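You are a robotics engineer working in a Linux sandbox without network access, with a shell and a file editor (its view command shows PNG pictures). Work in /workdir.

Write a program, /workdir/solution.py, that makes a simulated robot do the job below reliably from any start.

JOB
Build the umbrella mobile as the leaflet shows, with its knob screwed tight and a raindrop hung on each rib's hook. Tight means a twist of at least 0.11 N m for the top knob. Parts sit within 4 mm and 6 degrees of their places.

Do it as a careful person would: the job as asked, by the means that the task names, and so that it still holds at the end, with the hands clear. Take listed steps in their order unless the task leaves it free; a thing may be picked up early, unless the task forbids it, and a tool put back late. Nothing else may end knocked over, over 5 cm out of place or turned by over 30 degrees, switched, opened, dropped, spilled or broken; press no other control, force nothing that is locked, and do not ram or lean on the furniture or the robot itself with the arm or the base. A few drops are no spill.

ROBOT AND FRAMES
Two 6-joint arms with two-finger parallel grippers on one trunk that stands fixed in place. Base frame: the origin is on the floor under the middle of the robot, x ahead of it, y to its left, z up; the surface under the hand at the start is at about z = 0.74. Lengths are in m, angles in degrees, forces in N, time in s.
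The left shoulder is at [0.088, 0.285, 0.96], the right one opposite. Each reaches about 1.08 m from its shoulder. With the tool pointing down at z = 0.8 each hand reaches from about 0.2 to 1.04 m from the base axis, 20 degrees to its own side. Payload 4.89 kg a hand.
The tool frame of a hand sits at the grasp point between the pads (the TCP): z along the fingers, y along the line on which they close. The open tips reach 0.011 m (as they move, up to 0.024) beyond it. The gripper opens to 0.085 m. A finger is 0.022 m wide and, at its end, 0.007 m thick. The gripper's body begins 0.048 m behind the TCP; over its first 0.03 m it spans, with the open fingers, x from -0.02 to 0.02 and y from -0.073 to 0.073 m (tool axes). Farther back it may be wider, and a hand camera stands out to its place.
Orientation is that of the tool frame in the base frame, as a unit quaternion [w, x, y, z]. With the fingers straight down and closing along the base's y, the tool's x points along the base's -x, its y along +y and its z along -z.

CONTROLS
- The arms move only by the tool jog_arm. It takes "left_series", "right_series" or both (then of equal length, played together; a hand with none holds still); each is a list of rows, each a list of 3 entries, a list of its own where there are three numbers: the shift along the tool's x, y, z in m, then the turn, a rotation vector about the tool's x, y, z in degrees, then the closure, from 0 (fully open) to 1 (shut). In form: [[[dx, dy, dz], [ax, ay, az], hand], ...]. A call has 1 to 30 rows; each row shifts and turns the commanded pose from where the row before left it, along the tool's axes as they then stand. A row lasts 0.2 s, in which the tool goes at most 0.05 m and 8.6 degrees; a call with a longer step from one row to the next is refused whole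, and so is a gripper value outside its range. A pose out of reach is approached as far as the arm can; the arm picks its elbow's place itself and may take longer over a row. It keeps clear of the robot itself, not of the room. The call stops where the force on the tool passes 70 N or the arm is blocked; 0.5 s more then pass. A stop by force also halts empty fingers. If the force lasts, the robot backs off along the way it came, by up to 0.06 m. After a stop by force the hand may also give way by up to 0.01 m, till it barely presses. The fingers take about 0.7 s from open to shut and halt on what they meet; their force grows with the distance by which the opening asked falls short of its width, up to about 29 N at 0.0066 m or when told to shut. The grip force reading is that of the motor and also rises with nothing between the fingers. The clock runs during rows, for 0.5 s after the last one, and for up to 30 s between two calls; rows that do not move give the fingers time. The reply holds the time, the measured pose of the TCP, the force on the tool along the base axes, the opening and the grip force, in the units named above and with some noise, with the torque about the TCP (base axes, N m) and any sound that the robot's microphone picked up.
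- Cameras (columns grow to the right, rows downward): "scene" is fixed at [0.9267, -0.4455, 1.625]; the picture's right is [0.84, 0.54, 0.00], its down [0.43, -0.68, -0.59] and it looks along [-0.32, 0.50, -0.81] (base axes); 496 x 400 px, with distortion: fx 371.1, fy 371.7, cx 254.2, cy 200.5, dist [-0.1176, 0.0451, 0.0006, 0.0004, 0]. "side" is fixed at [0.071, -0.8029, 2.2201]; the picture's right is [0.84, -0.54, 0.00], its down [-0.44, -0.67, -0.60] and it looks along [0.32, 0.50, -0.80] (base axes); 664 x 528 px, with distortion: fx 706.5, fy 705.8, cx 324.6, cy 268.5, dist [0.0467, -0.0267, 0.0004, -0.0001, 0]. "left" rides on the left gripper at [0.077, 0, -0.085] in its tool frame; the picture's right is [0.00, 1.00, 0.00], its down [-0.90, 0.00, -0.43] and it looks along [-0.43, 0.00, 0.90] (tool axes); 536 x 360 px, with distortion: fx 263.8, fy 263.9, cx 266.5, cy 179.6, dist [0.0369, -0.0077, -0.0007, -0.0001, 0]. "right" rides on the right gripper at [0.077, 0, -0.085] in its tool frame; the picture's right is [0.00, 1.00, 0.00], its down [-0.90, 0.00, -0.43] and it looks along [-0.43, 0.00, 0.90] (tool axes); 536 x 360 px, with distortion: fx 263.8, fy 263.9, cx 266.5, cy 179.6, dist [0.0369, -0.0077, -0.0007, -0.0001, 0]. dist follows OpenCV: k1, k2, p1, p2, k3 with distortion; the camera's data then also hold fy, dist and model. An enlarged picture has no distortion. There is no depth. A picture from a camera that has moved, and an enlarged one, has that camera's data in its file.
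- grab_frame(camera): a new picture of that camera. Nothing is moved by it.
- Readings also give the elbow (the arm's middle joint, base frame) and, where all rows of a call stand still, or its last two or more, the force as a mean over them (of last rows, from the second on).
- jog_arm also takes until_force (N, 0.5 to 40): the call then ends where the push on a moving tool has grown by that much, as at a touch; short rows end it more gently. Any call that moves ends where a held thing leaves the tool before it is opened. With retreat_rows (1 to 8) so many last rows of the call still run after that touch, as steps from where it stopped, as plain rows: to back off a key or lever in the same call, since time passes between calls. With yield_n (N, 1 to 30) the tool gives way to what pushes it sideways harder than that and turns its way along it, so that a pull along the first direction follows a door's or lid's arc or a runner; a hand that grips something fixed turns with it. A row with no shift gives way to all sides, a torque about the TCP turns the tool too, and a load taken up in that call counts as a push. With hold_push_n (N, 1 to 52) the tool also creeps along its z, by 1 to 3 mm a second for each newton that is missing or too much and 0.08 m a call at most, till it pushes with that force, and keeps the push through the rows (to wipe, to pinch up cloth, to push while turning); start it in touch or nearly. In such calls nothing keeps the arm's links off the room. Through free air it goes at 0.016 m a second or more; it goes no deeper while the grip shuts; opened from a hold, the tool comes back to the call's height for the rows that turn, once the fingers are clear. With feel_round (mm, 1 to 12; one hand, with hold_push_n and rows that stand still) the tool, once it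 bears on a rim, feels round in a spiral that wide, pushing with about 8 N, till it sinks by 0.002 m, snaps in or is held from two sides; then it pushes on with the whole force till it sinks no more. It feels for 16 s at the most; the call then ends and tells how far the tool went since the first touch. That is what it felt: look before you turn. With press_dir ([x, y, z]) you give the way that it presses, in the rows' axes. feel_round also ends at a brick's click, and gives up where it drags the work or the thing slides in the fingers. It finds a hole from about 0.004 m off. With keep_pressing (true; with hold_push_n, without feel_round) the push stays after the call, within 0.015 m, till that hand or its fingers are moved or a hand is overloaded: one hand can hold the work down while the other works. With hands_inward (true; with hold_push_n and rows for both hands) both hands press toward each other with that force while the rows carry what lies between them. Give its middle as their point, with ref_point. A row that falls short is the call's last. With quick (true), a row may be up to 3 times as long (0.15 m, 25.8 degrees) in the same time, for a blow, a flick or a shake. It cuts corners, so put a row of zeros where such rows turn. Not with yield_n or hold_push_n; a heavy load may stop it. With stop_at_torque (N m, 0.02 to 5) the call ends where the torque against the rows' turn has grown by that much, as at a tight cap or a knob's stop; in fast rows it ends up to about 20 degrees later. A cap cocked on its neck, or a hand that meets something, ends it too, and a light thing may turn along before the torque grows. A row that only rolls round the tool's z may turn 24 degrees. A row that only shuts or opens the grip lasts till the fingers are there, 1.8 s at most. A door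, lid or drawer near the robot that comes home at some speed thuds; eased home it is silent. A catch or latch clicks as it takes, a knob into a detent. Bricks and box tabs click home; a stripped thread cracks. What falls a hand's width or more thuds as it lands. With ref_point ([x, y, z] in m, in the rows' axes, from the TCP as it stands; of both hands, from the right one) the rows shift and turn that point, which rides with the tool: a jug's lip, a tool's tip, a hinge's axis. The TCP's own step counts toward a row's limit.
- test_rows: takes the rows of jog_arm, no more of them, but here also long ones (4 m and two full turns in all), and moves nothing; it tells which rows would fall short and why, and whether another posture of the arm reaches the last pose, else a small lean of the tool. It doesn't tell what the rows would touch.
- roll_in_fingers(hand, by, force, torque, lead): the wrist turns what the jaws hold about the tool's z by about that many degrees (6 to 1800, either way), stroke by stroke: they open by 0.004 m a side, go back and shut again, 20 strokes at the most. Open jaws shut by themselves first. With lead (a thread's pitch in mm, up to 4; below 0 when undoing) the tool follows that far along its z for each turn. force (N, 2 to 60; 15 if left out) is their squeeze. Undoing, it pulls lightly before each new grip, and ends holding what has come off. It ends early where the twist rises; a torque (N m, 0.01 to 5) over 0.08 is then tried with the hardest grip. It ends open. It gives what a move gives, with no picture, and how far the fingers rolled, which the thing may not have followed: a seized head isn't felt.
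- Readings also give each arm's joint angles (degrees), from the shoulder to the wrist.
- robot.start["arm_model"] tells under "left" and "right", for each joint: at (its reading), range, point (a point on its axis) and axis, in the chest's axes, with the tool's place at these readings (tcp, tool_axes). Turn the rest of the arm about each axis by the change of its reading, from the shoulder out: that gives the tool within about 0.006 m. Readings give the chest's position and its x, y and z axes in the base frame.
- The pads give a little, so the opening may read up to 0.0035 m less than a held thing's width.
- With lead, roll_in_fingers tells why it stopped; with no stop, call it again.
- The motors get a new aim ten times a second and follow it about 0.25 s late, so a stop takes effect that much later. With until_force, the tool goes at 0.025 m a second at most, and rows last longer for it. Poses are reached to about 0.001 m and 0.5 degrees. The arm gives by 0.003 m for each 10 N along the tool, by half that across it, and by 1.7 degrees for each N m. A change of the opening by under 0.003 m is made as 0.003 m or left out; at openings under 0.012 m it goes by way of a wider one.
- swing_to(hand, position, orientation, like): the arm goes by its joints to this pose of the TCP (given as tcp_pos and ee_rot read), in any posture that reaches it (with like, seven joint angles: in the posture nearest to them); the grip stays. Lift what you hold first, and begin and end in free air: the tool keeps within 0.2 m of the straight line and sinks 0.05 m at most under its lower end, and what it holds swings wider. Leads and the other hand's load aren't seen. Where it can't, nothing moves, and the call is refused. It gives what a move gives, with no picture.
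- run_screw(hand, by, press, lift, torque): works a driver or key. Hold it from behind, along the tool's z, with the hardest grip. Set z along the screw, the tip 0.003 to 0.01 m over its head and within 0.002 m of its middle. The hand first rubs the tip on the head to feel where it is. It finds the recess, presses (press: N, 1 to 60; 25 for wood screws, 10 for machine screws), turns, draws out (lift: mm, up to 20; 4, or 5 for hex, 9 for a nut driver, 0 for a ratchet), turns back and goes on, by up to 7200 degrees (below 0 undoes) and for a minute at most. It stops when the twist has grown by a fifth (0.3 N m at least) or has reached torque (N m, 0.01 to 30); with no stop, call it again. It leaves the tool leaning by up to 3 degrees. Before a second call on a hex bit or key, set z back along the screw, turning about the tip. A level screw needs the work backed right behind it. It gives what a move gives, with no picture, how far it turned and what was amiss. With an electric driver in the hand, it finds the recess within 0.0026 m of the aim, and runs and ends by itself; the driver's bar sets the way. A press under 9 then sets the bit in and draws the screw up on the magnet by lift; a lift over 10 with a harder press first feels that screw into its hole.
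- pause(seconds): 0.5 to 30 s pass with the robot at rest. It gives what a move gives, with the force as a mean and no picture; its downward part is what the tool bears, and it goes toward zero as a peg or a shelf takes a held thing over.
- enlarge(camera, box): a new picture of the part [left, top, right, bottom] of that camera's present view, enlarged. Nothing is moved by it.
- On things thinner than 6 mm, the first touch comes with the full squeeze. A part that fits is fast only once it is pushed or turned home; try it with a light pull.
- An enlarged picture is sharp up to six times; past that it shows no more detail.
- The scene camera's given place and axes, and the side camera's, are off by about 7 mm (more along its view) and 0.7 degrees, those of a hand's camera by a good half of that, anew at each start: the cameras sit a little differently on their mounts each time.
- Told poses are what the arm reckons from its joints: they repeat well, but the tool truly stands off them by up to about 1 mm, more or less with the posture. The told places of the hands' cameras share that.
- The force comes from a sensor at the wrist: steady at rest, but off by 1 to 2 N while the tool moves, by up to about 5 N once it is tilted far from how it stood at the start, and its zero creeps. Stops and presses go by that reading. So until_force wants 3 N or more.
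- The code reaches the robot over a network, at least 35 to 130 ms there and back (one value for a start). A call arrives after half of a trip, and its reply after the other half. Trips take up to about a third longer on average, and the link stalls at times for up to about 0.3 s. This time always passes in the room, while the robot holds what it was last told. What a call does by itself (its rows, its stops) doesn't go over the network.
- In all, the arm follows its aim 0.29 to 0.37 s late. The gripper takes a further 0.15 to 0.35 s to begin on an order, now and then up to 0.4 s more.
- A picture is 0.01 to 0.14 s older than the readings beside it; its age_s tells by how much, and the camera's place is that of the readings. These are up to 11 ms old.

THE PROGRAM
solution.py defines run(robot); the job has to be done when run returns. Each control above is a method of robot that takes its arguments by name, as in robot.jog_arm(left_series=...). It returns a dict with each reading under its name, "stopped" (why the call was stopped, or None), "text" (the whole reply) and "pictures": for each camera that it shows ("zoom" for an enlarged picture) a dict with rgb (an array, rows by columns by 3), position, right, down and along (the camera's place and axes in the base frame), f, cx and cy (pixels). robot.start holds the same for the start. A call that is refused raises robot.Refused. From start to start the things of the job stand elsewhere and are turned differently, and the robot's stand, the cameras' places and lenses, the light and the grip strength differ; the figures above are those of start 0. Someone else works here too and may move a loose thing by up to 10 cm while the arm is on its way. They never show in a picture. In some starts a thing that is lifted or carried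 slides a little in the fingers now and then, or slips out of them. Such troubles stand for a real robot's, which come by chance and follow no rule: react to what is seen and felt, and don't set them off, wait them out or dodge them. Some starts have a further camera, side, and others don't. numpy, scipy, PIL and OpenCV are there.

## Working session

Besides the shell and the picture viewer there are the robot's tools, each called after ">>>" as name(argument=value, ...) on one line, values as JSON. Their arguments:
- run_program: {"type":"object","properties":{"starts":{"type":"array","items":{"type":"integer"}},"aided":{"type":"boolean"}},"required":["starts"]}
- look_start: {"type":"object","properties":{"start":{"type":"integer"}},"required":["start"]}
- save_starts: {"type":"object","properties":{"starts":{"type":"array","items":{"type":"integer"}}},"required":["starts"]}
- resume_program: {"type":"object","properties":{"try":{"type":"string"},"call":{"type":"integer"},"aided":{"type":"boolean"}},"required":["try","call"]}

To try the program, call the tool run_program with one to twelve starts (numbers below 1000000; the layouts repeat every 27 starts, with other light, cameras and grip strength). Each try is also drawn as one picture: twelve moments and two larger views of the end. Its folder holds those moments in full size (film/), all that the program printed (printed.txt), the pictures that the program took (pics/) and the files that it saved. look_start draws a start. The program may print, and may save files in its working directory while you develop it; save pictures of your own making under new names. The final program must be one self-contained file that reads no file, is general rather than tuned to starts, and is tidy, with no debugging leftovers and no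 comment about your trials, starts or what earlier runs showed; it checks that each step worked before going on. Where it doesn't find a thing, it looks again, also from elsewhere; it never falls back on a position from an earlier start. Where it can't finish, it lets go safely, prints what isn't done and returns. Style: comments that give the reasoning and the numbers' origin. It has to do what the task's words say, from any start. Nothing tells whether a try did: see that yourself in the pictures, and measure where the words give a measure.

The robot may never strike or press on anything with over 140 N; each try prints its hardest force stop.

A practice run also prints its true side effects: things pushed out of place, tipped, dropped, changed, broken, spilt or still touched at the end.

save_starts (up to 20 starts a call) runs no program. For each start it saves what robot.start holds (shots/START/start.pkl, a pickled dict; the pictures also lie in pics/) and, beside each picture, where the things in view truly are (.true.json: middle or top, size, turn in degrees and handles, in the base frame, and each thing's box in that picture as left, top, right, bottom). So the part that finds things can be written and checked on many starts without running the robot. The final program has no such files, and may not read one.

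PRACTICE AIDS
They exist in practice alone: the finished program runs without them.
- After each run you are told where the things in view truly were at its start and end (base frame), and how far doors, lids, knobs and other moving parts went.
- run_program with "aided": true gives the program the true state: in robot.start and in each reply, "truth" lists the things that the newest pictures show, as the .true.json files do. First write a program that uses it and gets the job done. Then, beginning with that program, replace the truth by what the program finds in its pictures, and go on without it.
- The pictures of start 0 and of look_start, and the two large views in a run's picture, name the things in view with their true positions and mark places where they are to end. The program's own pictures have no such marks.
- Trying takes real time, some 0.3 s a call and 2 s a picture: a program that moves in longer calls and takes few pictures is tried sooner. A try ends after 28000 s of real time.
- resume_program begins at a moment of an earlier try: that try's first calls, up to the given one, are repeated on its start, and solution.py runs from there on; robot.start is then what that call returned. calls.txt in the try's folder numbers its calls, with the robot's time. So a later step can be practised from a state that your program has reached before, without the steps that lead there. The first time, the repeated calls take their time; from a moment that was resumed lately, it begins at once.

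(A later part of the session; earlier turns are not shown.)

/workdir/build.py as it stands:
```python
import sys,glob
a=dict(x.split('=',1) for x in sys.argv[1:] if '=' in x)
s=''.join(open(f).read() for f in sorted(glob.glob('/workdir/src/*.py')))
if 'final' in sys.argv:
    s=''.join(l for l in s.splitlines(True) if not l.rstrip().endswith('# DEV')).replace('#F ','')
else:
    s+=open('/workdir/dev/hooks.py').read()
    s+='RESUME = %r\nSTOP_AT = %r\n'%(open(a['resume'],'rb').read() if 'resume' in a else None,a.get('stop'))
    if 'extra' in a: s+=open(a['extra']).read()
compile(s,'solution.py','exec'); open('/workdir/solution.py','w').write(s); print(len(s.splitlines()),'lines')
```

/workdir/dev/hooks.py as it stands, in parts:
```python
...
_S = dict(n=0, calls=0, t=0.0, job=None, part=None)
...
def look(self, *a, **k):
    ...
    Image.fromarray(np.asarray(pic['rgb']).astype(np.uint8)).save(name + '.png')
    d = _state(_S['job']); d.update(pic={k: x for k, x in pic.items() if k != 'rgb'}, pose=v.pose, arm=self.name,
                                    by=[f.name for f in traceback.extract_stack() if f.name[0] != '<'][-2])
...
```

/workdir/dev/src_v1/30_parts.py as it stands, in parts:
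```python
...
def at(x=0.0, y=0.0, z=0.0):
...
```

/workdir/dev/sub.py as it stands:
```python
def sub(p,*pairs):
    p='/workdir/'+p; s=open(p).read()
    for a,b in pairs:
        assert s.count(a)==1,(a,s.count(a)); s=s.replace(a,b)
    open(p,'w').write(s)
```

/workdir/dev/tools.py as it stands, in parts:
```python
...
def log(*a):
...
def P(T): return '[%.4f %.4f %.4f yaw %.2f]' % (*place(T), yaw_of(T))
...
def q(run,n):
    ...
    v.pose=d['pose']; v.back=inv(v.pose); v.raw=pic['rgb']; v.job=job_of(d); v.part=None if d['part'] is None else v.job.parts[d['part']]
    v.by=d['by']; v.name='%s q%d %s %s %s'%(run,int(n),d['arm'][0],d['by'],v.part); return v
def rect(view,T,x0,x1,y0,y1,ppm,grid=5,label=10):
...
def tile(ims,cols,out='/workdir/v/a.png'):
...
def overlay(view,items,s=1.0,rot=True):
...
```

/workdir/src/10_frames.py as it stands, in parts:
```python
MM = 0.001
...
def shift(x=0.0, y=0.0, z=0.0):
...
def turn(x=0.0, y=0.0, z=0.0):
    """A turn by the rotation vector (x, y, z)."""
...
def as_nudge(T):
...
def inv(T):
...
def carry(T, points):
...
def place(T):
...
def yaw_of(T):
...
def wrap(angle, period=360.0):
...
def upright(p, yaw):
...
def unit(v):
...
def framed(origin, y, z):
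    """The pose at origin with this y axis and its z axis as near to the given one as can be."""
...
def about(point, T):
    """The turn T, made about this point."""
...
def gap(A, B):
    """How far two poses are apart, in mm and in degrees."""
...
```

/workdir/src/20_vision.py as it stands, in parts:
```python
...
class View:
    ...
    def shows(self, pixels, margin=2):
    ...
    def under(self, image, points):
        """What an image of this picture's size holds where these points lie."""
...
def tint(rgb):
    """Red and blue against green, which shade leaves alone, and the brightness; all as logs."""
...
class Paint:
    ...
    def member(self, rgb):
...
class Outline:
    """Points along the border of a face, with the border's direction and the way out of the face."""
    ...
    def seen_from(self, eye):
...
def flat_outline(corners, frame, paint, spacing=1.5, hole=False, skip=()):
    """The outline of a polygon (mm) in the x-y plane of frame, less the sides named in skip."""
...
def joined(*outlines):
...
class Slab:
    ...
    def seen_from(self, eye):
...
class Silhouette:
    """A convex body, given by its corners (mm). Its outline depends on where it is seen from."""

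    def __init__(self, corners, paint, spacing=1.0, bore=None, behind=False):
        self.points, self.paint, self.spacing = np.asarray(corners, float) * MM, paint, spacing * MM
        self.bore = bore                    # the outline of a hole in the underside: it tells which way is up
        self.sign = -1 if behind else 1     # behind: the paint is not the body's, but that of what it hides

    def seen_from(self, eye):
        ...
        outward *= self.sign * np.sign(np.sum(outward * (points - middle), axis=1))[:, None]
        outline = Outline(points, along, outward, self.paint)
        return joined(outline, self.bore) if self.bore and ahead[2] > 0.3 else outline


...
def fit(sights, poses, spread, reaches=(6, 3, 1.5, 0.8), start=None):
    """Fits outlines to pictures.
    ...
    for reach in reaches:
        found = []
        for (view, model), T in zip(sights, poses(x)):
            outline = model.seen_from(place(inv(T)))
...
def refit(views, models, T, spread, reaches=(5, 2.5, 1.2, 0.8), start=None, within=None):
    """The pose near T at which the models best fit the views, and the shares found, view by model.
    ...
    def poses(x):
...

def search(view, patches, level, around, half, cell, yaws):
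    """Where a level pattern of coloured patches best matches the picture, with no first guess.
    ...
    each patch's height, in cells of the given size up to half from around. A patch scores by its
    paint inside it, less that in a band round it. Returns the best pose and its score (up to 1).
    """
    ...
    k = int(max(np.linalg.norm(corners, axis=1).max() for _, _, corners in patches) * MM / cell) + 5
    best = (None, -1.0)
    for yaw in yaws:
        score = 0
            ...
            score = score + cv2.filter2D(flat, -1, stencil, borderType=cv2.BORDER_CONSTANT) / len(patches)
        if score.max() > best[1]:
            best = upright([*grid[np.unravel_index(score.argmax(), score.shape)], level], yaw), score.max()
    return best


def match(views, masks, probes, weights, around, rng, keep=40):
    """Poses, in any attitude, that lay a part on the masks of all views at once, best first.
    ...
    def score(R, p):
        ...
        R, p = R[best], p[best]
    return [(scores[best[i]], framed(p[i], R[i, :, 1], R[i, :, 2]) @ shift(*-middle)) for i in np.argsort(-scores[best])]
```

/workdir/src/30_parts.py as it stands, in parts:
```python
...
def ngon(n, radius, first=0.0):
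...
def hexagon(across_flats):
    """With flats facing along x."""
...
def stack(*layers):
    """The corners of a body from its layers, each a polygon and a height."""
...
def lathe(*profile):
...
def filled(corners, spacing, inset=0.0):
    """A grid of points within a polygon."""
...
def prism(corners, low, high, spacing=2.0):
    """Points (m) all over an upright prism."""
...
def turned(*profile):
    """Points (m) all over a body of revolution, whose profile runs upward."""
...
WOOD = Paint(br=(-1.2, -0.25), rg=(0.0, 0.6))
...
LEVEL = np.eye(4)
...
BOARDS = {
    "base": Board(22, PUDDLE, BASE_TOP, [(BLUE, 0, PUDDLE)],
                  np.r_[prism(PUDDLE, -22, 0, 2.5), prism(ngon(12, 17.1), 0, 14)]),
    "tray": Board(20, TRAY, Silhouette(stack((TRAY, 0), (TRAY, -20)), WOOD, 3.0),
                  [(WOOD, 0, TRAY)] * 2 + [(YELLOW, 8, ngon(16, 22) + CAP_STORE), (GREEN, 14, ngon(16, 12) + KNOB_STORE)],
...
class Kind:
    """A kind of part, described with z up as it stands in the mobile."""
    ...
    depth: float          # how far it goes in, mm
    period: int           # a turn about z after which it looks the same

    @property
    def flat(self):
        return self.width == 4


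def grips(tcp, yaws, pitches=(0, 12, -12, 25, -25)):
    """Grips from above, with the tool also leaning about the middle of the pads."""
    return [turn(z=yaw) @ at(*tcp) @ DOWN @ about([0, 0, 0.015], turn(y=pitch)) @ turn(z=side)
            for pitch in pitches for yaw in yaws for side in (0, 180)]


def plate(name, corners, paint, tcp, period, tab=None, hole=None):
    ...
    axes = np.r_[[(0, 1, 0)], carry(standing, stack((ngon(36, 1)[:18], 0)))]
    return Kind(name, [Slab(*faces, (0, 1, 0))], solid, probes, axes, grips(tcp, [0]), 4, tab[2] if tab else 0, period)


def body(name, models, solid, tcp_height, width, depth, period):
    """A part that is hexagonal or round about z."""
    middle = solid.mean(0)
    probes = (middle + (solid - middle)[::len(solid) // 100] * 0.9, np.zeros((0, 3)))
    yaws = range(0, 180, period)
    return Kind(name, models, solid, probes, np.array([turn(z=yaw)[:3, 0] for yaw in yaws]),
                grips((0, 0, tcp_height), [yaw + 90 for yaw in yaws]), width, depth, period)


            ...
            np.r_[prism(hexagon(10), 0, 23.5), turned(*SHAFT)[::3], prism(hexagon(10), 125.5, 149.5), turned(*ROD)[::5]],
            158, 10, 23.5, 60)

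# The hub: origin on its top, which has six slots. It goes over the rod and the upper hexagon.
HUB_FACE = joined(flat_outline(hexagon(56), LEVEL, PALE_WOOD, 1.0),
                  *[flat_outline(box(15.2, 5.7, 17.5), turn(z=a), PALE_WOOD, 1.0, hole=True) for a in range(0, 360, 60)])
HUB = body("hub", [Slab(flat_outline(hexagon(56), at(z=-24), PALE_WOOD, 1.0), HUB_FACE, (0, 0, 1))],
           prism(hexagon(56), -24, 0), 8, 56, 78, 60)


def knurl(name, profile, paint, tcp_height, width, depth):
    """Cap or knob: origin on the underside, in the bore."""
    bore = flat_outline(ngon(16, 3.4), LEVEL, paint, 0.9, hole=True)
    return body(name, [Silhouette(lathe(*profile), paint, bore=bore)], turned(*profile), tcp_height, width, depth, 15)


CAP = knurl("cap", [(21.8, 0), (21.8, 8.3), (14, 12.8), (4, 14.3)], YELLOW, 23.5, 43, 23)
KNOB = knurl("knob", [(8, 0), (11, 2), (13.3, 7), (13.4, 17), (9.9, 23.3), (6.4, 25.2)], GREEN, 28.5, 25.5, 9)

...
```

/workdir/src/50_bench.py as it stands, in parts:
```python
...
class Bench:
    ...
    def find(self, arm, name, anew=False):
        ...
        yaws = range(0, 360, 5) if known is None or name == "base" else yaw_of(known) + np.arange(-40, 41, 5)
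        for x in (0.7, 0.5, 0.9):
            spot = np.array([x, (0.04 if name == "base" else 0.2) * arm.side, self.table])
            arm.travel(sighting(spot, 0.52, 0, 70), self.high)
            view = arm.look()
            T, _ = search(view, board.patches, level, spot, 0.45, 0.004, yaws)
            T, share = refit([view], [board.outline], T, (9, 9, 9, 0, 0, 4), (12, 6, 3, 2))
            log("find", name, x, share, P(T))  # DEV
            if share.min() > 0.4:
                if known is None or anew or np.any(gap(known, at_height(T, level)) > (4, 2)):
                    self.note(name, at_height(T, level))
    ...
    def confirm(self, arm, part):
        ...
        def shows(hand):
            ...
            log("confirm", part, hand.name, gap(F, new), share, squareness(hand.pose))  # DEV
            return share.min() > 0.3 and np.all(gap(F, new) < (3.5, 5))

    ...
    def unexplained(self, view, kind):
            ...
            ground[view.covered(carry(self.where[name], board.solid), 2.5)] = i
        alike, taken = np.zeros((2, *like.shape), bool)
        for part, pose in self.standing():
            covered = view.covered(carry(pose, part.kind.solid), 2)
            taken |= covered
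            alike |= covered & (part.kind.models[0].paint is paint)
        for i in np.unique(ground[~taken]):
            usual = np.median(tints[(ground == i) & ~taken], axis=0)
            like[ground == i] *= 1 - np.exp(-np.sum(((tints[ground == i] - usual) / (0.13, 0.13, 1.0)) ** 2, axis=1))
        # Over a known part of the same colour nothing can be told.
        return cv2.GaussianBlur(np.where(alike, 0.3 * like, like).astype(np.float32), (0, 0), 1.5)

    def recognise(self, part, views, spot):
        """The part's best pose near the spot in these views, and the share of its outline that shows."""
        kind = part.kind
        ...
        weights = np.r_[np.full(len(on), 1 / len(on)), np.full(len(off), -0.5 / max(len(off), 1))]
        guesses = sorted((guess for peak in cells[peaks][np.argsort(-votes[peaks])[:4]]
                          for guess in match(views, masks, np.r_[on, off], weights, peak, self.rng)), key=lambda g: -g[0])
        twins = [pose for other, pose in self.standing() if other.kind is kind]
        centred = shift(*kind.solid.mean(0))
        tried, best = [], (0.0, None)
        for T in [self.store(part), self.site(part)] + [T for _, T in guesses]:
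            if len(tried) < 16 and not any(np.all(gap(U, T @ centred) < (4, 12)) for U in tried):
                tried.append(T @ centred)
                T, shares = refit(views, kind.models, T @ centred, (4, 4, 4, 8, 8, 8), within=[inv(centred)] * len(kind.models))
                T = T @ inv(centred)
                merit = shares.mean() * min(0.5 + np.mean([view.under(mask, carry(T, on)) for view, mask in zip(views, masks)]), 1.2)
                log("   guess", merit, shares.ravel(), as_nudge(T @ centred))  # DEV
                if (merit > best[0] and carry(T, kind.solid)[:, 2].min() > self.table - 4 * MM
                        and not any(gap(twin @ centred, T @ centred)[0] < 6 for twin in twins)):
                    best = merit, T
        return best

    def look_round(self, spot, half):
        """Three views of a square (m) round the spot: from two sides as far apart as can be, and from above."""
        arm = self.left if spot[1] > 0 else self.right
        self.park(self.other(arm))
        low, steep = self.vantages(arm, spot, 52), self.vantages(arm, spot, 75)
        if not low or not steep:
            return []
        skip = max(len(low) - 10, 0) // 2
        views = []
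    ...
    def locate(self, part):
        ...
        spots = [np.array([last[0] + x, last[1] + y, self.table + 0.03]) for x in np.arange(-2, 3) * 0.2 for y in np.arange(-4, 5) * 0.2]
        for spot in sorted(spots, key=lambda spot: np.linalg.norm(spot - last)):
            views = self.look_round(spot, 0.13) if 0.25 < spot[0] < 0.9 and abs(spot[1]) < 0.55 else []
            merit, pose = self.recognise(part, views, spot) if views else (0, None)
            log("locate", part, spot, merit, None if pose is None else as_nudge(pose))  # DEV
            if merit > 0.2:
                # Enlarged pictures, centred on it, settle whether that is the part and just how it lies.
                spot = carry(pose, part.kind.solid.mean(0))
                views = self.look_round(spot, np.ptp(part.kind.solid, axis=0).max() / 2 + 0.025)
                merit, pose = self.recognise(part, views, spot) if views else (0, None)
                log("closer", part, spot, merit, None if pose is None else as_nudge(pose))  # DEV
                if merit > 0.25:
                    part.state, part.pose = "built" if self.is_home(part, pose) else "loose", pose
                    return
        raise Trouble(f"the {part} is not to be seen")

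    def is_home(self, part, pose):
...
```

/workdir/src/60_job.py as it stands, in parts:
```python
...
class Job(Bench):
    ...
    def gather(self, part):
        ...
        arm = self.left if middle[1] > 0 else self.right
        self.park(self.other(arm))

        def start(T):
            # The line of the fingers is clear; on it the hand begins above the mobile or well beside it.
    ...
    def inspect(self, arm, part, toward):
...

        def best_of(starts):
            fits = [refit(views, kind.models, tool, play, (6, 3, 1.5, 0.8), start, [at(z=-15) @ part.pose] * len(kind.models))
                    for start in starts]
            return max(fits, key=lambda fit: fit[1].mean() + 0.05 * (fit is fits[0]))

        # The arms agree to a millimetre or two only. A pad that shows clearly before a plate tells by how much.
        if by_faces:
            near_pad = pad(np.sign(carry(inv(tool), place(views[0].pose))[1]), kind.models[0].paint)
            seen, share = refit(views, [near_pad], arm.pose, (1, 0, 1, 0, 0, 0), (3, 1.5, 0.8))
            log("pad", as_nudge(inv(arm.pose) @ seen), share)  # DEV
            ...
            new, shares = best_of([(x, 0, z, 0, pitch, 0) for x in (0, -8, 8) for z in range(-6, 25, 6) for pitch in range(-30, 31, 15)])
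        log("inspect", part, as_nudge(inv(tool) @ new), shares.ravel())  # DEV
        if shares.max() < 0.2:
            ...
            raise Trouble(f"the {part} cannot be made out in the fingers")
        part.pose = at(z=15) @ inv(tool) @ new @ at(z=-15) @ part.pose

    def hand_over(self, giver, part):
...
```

View /workdir/v/a.png

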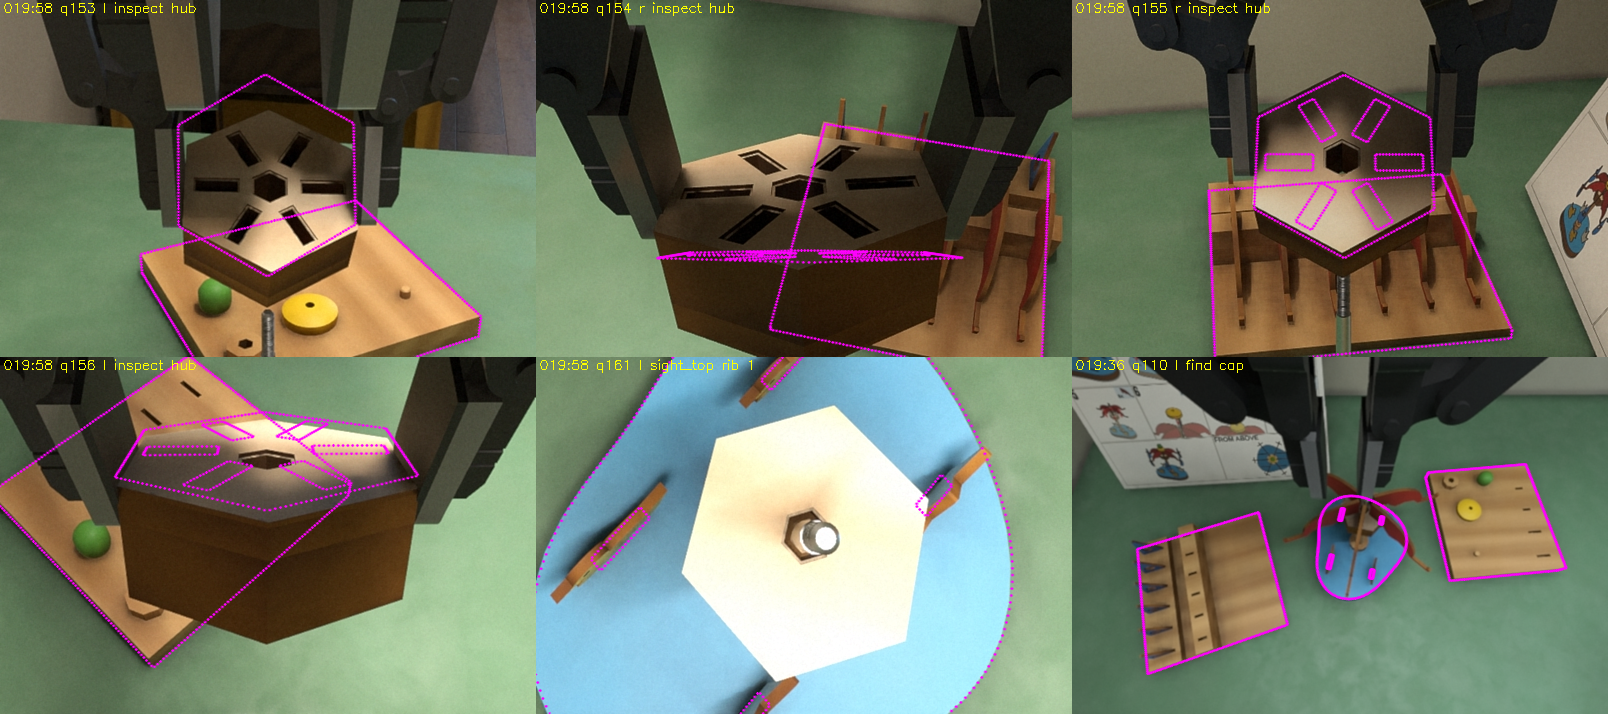

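```bash
cd /workdir && cat > /tmp/m4.py <<'E'
exec(open('/workdir/dev/tools.py').read())
def t(v,x,y,s=0.9):  # coordinates in the rotated, scaled picture
    u,w=int(535-x/s),int(359-y/s); return tint(v.rgb[w-1:w+2,u-1:u+2].mean((0,1)))
v=q('019:58',32)
for n,x,y in (('splash',1225-964,170),('splash2',1317-964,195),('tray',1200-964,230),('tray2',1300-964,160),('shadow',1222-964,188),('hub',1085-964,180),('hubside',1100-964,238),('table',1050-964,100),('mast',1206-964,85)): print(n,t(v,x,y))
v=q('019:58',30)
for n,x,y in (('splash',245,128),('tray',300,130),('trayside',280,260)): print(n,t(v,x,y))
v=q('019:58',66)
for n,x,y in (('splash flat',85,463-321),('tab',75,478-321),('tray',150,430-321)): print(n,t(v,x,y))
E
python3 /tmp/m4.py
```

```text
splash [ 0.21 -0.26  4.72]
splash2 [ 0.17 -0.22  4.84]
tray [ 0.26 -0.39  5.06]
tray2 [ 0.31 -0.47  4.86]
shadow [ 0.33 -0.39  4.18]
hub [ 0.05 -0.16  5.36]
hubside [ 0.56 -0.72  3.75]
table [-0.17 -0.24  4.98]
mast [ 0.43 -0.58  4.38]
splash [ 0.2  -0.3   4.79]
tray [ 0.32 -0.47  4.84]
trayside [ 0.22 -0.54  4.02]
splash flat [ 0.05 -0.09  5.37]
tab [ 0.17 -0.26  5.18]
tray [ 0.29 -0.43  4.83]
```

```bash
cd /workdir && cat > /tmp/e.py <<'E'
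exec(open('/workdir/dev/sub.py').read())
sub('src/20_vision.py',
('''spacing=1.0, bore=None, behind=False):''','''spacing=1.0, bores=(), behind=False):'''),
('''        self.bore = bore                    # the outline of a hole in the underside: it tells which way is up
''','''        self.bores = bores                  # the outlines of holes in its ends: they tell which way is up
'''),
('''        outline = Outline(points, along, outward, self.paint)
        return joined(outline, self.bore) if self.bore and ahead[2] > 0.3 else outline
''','''        return joined(Outline(points, along, outward, self.paint),
                      *[bore for bore in self.bores if ahead[2] * np.sign(middle[2] - bore.points[0, 2]) > 0.3])
'''),
('''def search(view, patches''','''def evidence(views, models, T, shares):
    """Weighs poses that show different outlines: points found count for a pose, points missing against it."""
    sizes = np.array([[len(model.seen_from(carry(inv(T), place(view.pose))).points) for model in models] for view in views])
    return np.sum((shares - 0.25) * sizes)


def search(view, patches'''),
('''less that in a band round it. Returns the best pose and its score (up to 1).''','''less that in a band round it. Returns a pose for each yaw, the best one first.'''),
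('''    best = (None, -1.0)
    for yaw in yaws:''','''    found = []
    for yaw in yaws:'''),
('''        if score.max() > best[1]:
            best = upright([*grid[np.unravel_index(score.argmax(), score.shape)], level], yaw), score.max()
    return best
''','''        found.append((score.max(), upright([*grid[np.unravel_index(score.argmax(), score.shape)], level], yaw)))
    return [T for _, T in sorted(found, key=lambda option: -option[0])]
'''),
('''    return [(scores[best[i]], framed(p[i], R[i, :, 1], R[i, :, 2]) @ shift(*-middle)) for i in np.argsort(-scores[best])]''',
 '''    return [framed(p[i], R[i, :, 1], R[i, :, 2]) @ shift(*-middle) for i in np.argsort(-scores[best])]'''))
sub('src/30_parts.py',
('''    period: int           # a turn about z after which it looks the same
''','''    period: int           # a turn about z after which it looks the same
    aspects: list         # its pose as it is and, if that looks much the same, upside down
'''),
('''grips(tcp, [0]), 4, tab[2] if tab else 0, period)''','''grips(tcp, [0]), 4, tab[2] if tab else 0, period, [LEVEL])'''),
('''def body(name, models, solid, tcp_height, width, depth, period):
    """A part that is hexagonal or round about z."""
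    middle = solid.mean(0)
    probes = (middle + (solid - middle)[::len(solid) // 100] * 0.9, np.zeros((0, 3)))
    yaws = range(0, 180, period)
    return Kind(name, models, solid, probes, np.array([turn(z=yaw)[:3, 0] for yaw in yaws]),
                grips((0, 0, tcp_height), [yaw + 90 for yaw in yaws]), width, depth, period)
''','''def body(name, models, solid, probes, tcp_height, width, depth, period):
    """A part that is hexagonal or round about z."""
    yaws, heights = range(0, 180, period), models[0].points[:, 2]
    upside_down = about([0, 0, (heights.min() + heights.max()) / 2], turn(x=180))
    return Kind(name, models, solid, probes, np.array([turn(z=yaw)[:3, 0] for yaw in yaws]),
                grips((0, 0, tcp_height), [yaw + 90 for yaw in yaws]), width, depth, period, [LEVEL, upside_down])


def thinned(solid):
    """Probes for a body of one colour: a hundred points just under its surface, and none beside it."""
    return 0.1 * solid.mean(0) + 0.9 * solid[::len(solid) // 100], np.zeros((0, 3))
'''),
('''            158, 10, 23.5, 60)''','''            thinned(np.r_[turned(*SHAFT), turned((5, 0), (5, 149.5))]), 158, 10, 23.5, 60)'''),
('''# The hub: origin on its top, which has six slots. It goes over the rod and the upper hexagon.''',
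 '''# The hub: origin on its top, which has six slots; the underside is plain. Only these two faces are pale.'''),
('''           prism(hexagon(56), -24, 0), 8, 56, 78, 60)''','''           prism(hexagon(56), -24, 0), (stack((filled(hexagon(56), 5, 1.5), 0)) * MM, HUB_RIM), 8, 56, 78, 60)'''),
('''HUB = body("hub"''','''HUB_RIM = flat_outline(hexagon(63), LEVEL, None, 5).points
HUB = body("hub"'''),
('''def knurl(name, profile, paint, tcp_height, width, depth):
    """Cap or knob: origin on the underside, in the bore."""
    bore = flat_outline(ngon(16, 3.4), LEVEL, paint, 0.9, hole=True)
    return body(name, [Silhouette(lathe(*profile), paint, bore=bore)], turned(*profile), tcp_height, width, depth, 15)
''','''def knurl(name, profile, paint, holes, tcp_height, width, depth):
    """Cap or knob: origin on the underside, in the bore, which shows at the heights given as holes."""
    bores = [flat_outline(ngon(16, 3.4), at(z=z), paint, 0.9, hole=True) for z in holes]
    solid = turned(*profile)
    return body(name, [Silhouette(lathe(*profile), paint, bores=bores)], solid, thinned(solid), tcp_height, width, depth, 15)
'''),
('''YELLOW, 23.5, 43, 23)''','''YELLOW, (0, 14.3), 23.5, 43, 23)'''),
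('''GREEN, 28.5, 25.5, 9)''','''GREEN, (0,), 28.5, 25.5, 9)'''))
sub('src/50_bench.py',
('''        for x in (0.7, 0.5, 0.9):
''','''        if not arm.load:
            arm.set_fingers(85, now=False)
        for x in (0.7, 0.5, 0.9):
'''),
('''            T, _ = search(view, board.patches, level, spot, 0.45, 0.004, yaws)
            T, share = refit([view], [board.outline], T, (9, 9, 9, 0, 0, 4), (12, 6, 3, 2))
''','''            # What stands on the base hides its shape from the search, so there the outline picks the yaw.
            guesses = search(view, board.patches, level, spot, 0.45, 0.004, yaws)[:None if name == "base" else 1]
            T, share = max((refit([view], [board.outline], T, (9, 9, 9, 0, 0, 4), (12, 6, 3, 2))
                            for T in guesses + [known] * (known is not None)), key=lambda fit: fit[1].min())
'''),
('''            if share.min() > 0.4:
                if known''','''            if share.min() > 0.35:
                if known'''),
('''        alike, taken = np.zeros((2, *like.shape), bool)
        for part, pose in self.standing():
            covered = view.covered(carry(pose, part.kind.solid), 2)
            taken |= covered
            alike |= covered & (part.kind.models[0].paint is paint)
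''','''        taken, explained = np.zeros(like.shape, bool), np.zeros(like.shape)
        for part, pose in self.standing():
            covered = view.covered(carry(pose, part.kind.solid), 2)
            taken |= covered
            # Over a known part of the same colour nothing can be told.
            own = part.kind.models[0].paint
            alike = 0.75 * own.member(view.rgb[covered]) if own is paint else np.maximum(*[p.member(view.rgb[covered]) for p in (own, WOOD)])
            explained[covered] = np.maximum(explained[covered], alike)
'''),
('''        # Over a known part of the same colour nothing can be told.
        return cv2.GaussianBlur(np.where(alike, 0.3 * like, like).astype(np.float32), (0, 0), 1.5)
''','''        return cv2.GaussianBlur(np.float32(like * (1 - explained)), (0, 0), 1.5)
'''),
('''        guesses = sorted((guess for peak in cells[peaks][np.argsort(-votes[peaks])[:4]]
                          for guess in match(views, masks, np.r_[on, off], weights, peak, self.rng)), key=lambda g: -g[0])
        twins = [pose for other, pose in self.standing() if other.kind is kind]
        centred = shift(*kind.solid.mean(0))
        tried, best = [], (0.0, None)
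        for T in [self.store(part), self.site(part)] + [T for _, T in guesses]:
            if len(tried) < 16 and not any(np.all(gap(U, T @ centred) < (4, 12)) for U in tried):
                tried.append(T @ centred)
                T, shares = refit(views, kind.models, T @ centred, (4, 4, 4, 8, 8, 8), within=[inv(centred)] * len(kind.models))
                T = T @ inv(centred)
                merit = shares.mean() * min(0.5 + np.mean([view.under(mask, carry(T, on)) for view, mask in zip(views, masks)]), 1.2)
                log("   guess", merit, shares.ravel(), as_nudge(T @ centred))  # DEV
                if (merit > best[0] and carry(T, kind.solid)[:, 2].min() > self.table - 4 * MM
                        and not any(gap(twin @ centred, T @ centred)[0] < 6 for twin in twins)):
                    best = merit, T
        return best
''','''        centred = shift(*kind.solid.mean(0))
        guesses = [self.store(part), self.site(part)] + [part.pose] * again
        for rank, peak in enumerate(cells[peaks][np.argsort(-votes[peaks])[:4]]):
            distinct = []
            for T in match(views, masks, np.r_[on, off], weights, peak, self.rng):
                if not any(kind.alike(T, U) for U in distinct):
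                    distinct.append(T)
            guesses += distinct[:10 if rank == 0 else 4]
        twins = [place(pose @ centred) for other, pose in self.standing() if other.kind is kind]
        best = 0.0, 0.0, None
        for T in (T @ aspect for T in guesses for aspect in kind.aspects):
            T, shares = refit(views, kind.models, T @ centred, (4, 4, 4, 8, 8, 8), within=[inv(centred)] * len(kind.models))
            T = T @ inv(centred)
            coloured = min(0.4 + np.mean([view.under(mask, carry(T @ aspect, on)) for view, mask in zip(views, masks)
                                          for aspect in kind.aspects]), 1)
            weight = evidence(views, kind.models, T, shares) * coloured
            log("   guess", weight, coloured, shares.ravel(), as_nudge(T @ centred))  # DEV
            if (weight > best[0] and carry(T, kind.solid)[:, 2].min() > self.table - 4 * MM
                    and all(np.linalg.norm(twin - place(T @ centred)) > 6 * MM for twin in twins)):
                best = weight, shares[:, 0].mean() * coloured, T
        return best[1:]
'''),
('''    def recognise(self, part, views, spot):
        """The part's best pose near the spot in these views, and the share of its outline that shows."""''',
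'''    def recognise(self, part, views, spot, again):
        """How much of the part shows near the spot in these views, from 0 to 1, and its best pose there."""'''),
('''        self.park(self.other(arm))
        low, steep''','''        self.park(self.other(arm))
        arm.set_fingers(85, now=False)
        low, steep'''),
('''        for spot in sorted(spots, key=lambda spot: np.linalg.norm(spot - last)):
            views = self.look_round(spot, 0.13) if 0.25 < spot[0] < 0.9 and abs(spot[1]) < 0.55 else []
            merit, pose = self.recognise(part, views, spot) if views else (0, None)
            log("locate", part, spot, merit, None if pose is None else as_nudge(pose))  # DEV
            if merit > 0.2:
                # Enlarged pictures, centred on it, settle whether that is the part and just how it lies.
                spot = carry(pose, part.kind.solid.mean(0))
                views = self.look_round(spot, np.ptp(part.kind.solid, axis=0).max() / 2 + 0.025)
                merit, pose = self.recognise(part, views, spot) if views else (0, None)
                log("closer", part, spot, merit, None if pose is None else as_nudge(pose))  # DEV
                if merit > 0.25:
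                    part.state, part.pose = "built" if self.is_home(part, pose) else "loose", pose
                    return
        raise Trouble(f"the {part} is not to be seen")
''','''        spots = [spot for spot in spots if 0.25 < spot[0] < 0.9 and abs(spot[1]) < 0.55]
        best = 0.25, None
        for spot in sorted(spots, key=lambda spot: np.linalg.norm(spot - last)):
            views = self.look_round(spot, 0.13)
            merit, pose = self.recognise(part, views, spot, False) if views else (0, None)
            log("locate", part, spot, merit, None if pose is None else as_nudge(pose))  # DEV
            if merit > 0.25:
                # Enlarged pictures, centred on it, settle whether that is the part and just how it lies.
                part.pose, spot = pose, carry(pose, part.kind.solid.mean(0))
                views = self.look_round(spot, np.ptp(part.kind.solid, axis=0).max() / 2 + 0.025)
                merit, pose = self.recognise(part, views, spot, True) if views else (0, None)
                log("closer", part, spot, merit, None if pose is None else as_nudge(pose))  # DEV
                best = max(best, (merit, pose), key=lambda option: option[0])
                if merit > 0.45:
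                    break
        if best[1] is None:
            raise Trouble(f"the {part} is not to be seen")
        part.state, part.pose = "built" if self.is_home(part, best[1]) else "loose", best[1]
'''))
sub('src/30_parts.py',
('''        return self.width == 4
''','''        return self.width == 4

    def alike(self, A, B):
        """Whether it fills the same place, to 4 mm and 12 degrees, at both poses."""
        between, middle = inv(A) @ B, self.solid.mean(0)
        return (np.linalg.norm(carry(between, middle) - middle) < 4 * MM and between[2, 2] > np.cos(np.radians(12))
                and (self is MAST or abs(wrap(yaw_of(between), self.period)) < 12))
'''))
sub('src/60_job.py',
('''        def best_of(starts):
            fits = [refit(views, kind.models, tool, play, (6, 3, 1.5, 0.8), start, [at(z=-15) @ part.pose] * len(kind.models))
                    for start in starts]
            return max(fits, key=lambda fit: fit[1].mean() + 0.05 * (fit is fits[0]))
''','''        def best_of(starts):
            # A part that was gathered up may also be the other way up than it seemed where it lay.
            fits = []
            for within in (at(z=-15) @ part.pose @ aspect for aspect in kind.aspects[:2 if part.play[3] else 1]):
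                for start in starts:
                    new, shares = refit(views, kind.models, tool, play, (6, 3, 1.5, 0.8), start, [within] * len(kind.models))
                    fits.append((evidence(views, kind.models, new @ within, shares + 0.05 * (not fits)), new @ within, shares))
            return max(fits, key=lambda fit: fit[0])[1:]
'''),
('''        log("inspect", part, as_nudge(inv(tool) @ new), shares.ravel())  # DEV''','''        log("inspect", part, as_nudge(inv(tool) @ new @ inv(at(z=-15) @ part.pose)), shares.ravel())  # DEV'''),
('''        part.pose = at(z=15) @ inv(tool) @ new @ at(z=-15) @ part.pose
''','''        part.pose = inv(arm.pose) @ new
'''))
sub('src/50_bench.py',
('''            return share.min() > 0.3 and np.all(gap(F, new) < (3.5, 5))''',
 '''            # Over half of the hub's outline is its slots; with less in view it could be upside down.
            return share.min() > (0.55 if part.kind is HUB else 0.3) and np.all(gap(F, new) < (3.5, 5))'''))
sub('dev/hooks.py',
('''pose=v.pose, arm=self.name,''','''pose=v.pose, arm=self.name, truth=_S['last'].get('truth'),'''))
sub('dev/tools.py',("v.by=d['by'];","v.by=d['by']; v.truth=d.get('truth');"))
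E
python3 /tmp/e.py && cat > dev/rec.py <<'E'
# dev/rec.py [-v] RUN:START n [n ...]: re-run recognise on views n-2..n, draw the result
exec(open('/workdir/dev/tools.py').read())
def meet(views):
    A=0;b=0
    for v in views:
        d=unit(v.pose[:3,:3]@np.r_[(v.size/2-v.centre)/v.f,1]); M=np.eye(3)-np.outer(d,d); A=A+M; b=b+M@place(v.pose)
    return np.linalg.solve(A,b)
def rec(run,n):
    views=[q(run,k) for k in (n-2,n-1,n)]; v=views[-1]; close=v.f>900
    t=time.time(); merit,T=v.job.recognise(v.part,views,meet(views),close)
    return views,merit,T,time.time()-t
if __name__=='__main__' and len(sys.argv)>1:
    QUIET='-v' not in sys.argv; ims=[]
    for a in sys.argv[1:]:
        if a=='-v': continue
        if ':' in a: run=a; continue
        views,merit,T,t=rec(run,int(a)); part=views[-1].part
        print(run,a,part,'%.2f'%merit,None if T is None else as_nudge(T@shift(*part.kind.solid.mean(0))),'%.1fs'%t)
        ims+=[overlay(v,[] if T is None else [(T,m) for m in part.kind.models],float(os.environ.get('S',0.6))) for v in views]
    tile(ims,int(os.environ.get('C',6)))
E
python3 dev/rec.py 019:58 32 41 92 95 149 152 019:36 32 35 43 46 58 61 76 79 018:34 34 37; cat > /tmp/m5.py <<'E'
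exec(open('/workdir/dev/tools.py').read())
for n in (110,111,112):
    v=q('019:36',n); j=v.job; b=BOARDS['base']; t=time.time()
    g=search(v,b.patches,j.table+0.022,np.array([(0.7,0.5,0.9)[n-110],0.04,j.table]),0.45,0.004,range(0,360,5))
    r=[refit([v],[b.outline],T,(9,9,9,0,0,4),(12,6,3,2)) for T in g+[j.where['base']]]
    print(P(r[-1][0]),r[-1][1],time.time()-t,[(P(T),s.min().round(2)) for T,s in sorted(r[:-1],key=lambda f:-f[1].min())[:3]])
E
python3 /tmp/m5.py
```

```text
019:58 32 splash 1 0.54 [ 636.42 -286.57  782.53   -0.59   -0.11  165.25] 2.4s
019:58 41 splash 1 0.72 [ 636.08 -286.31  782.29    0.21   -0.65  -14.35] 2.3s
019:58 92 hub 0.75 [ 540.56 -287.81  777.77   -7.23   12.18   61.73] 1.0s
019:58 95 hub 0.79 [ 540.61 -287.56  778.08  -10.38  -18.31 -176.61] 1.1s
019:58 149 hub 0.74 [ 540.51 -287.66  777.94   -7.18   12.21   61.75] 1.0s
019:58 152 hub 0.78 [ 540.53 -287.76  778.37  -11.87    6.6     2.09] 1.1s
019:36 32 splash 1 0.98 [ 745.57 -302.65  761.52  -73.11  -60.54   59.47] 0.8s
019:36 35 splash 1 0.88 [ 745.88 -302.42  761.57   63.15  -77.96  -78.69] 0.9s
019:36 43 splash 1 0.95 [476.85  43.64 741.44  85.68 -32.39 -33.46] 0.9s
019:36 46 splash 1 0.64 [476.47  43.29 742.38  86.15 -32.1  -33.66] 0.9s
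019:36 58 splash 2 0.87 [ 788.64 -306.23  770.57   -0.77    0.33   95.39] 0.9s
019:36 61 splash 2 0.88 [ 788.64 -305.61  770.25   -0.39   -0.02  -84.78] 0.9s
019:36 76 hub 0.71 [ 653.09 -197.3   771.37    0.05   -0.21   95.46] 0.9s
019:36 79 hub 0.78 [ 652.75 -197.2   771.78   -0.11    0.24  -84.58] 1.2s
018:34 34 splash 1 0.89 [ 722.02 -321.72  775.55   25.16  -18.96  100.72] 2.3s
018:34 37 splash 1 0.95 [ 722.06 -321.61  775.96   25.65  -19.22  100.86] 0.9s
[0.6740 0.0108 0.7622 yaw 167.54] [[0.53]] 0.950314998626709 [('[0.6680 0.0105 0.7455 yaw -51.88]', np.float64(0.22)), ('[0.6682 0.0103 0.7484 yaw -53.82]', np.float64(0.21)), ('[0.6572 0.0076 0.7467 yaw -34.48]', np.float64(0.2))]
[0.6736 0.0114 0.7600 yaw 167.96] [[0.29]] 0.9618334770202637 [('[0.6742 0.0117 0.7589 yaw 168.25]', np.float64(0.3)), ('[0.6667 0.0214 0.7614 yaw 158.79]', np.float64(0.18)), ('[0.6674 0.0382 0.7620 yaw -12.40]', np.float64(0.16))]
[0.6748 0.0114 0.7626 yaw 167.70] [[0.36]] 0.9933934211730957 [('[0.6749 0.0113 0.7621 yaw 167.98]', np.float64(0.37)), ('[0.6749 0.0113 0.7622 yaw 167.90]', np.float64(0.37)), ('[0.6749 0.0114 0.7622 yaw 167.83]', np.float64(0.36))]
```

View /workdir/v/a.png

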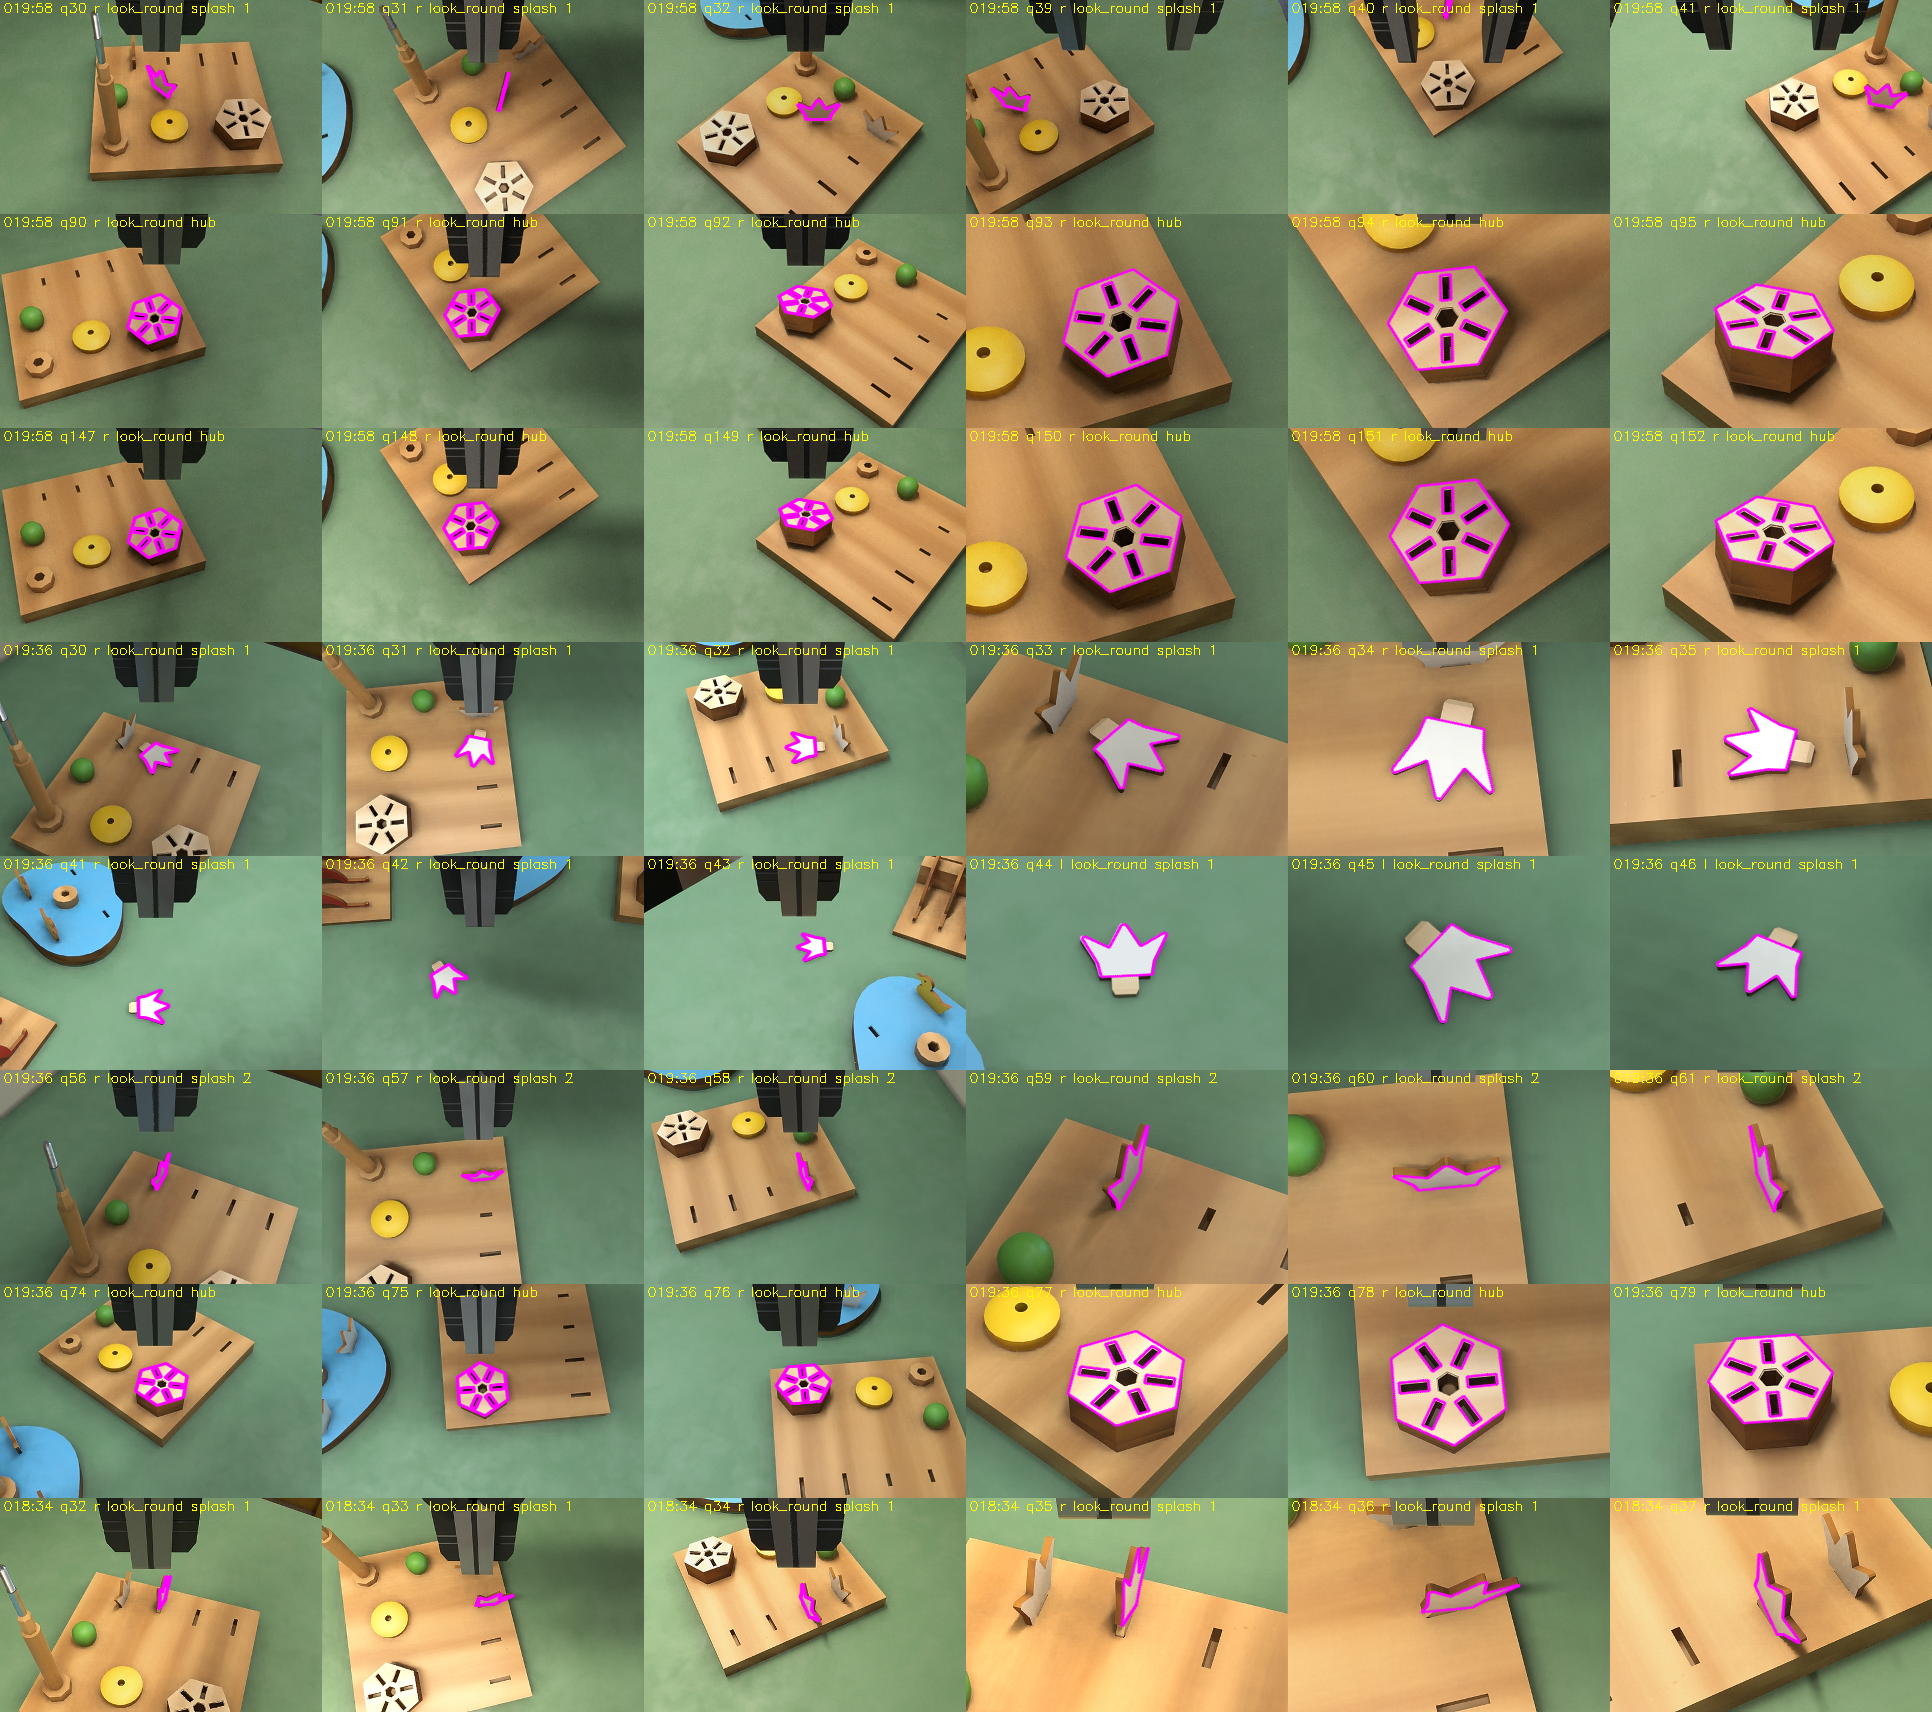

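```bash
cd /workdir && cat > dev/chaos.py <<'E'
# ---- dev only: opens the fingers during a carry, to practise recovery ----
_C = dict(rng=None, left={}, done=set())
CH_KINDS = globals().get('CH_KINDS', None)
_jog = Arm.jog
def jog(self, poses, **options):
    part = self.load
    if _C['rng'] is None: _C['rng'] = np.random.default_rng(int(self.f * 1e4) + CH_SEED)
    if part is None or options or part in _C['done'] or (CH_KINDS and part.kind.name not in CH_KINDS) or len(poses) < 4:
        return _jog(self, poses, **options)
    r = _C['rng']
    if part not in _C['left']:
        _C['left'][part] = int(r.integers(5, 12)) if r.random() < 0.7 else int(r.integers(12, 36))
        if r.random() > CH_P.get(part.kind.name, 1): _C['done'].add(part); return _jog(self, poses, **options)
    k = _C['left'][part]
    if k > len(poses):
        _C['left'][part] -= len(poses); return _jog(self, poses, **options)
    _C['done'].add(part)
    _jog(self, poses[:k]); self.load = None
    self.set_fingers(min(self.width + 8, 85)); self.set_fingers(0); self.load = part
    log('CHAOS', part, place(self.pose) * 1000)
    raise Trouble(f"the {self.let_go('lost')} has been dropped on purpose")
Arm.jog = jog
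_persist = Job.persist
def persist(self, step, *parts):
    import builtins
    global print
    print = lambda *a: None if 'on purpose' in a[0] else builtins.print(*a)
    return _persist(self, step, *parts)
Job.persist = persist
E
cat > dev/mk.sh <<'E'
#!/bin/bash
# dev/mk.sh SEED 'dict of probabilities' [build args]
cd /workdir; (echo "CH_SEED=$1; CH_P=$2"; cat dev/chaos.py) > /tmp/chaos.py; shift 2; python3 build.py extra=/tmp/chaos.py "$@"
E
chmod +x dev/mk.sh; dev/mk.sh 1 "dict(rib=0.6,drop=0.6)"
```

```text
1836 lines
```

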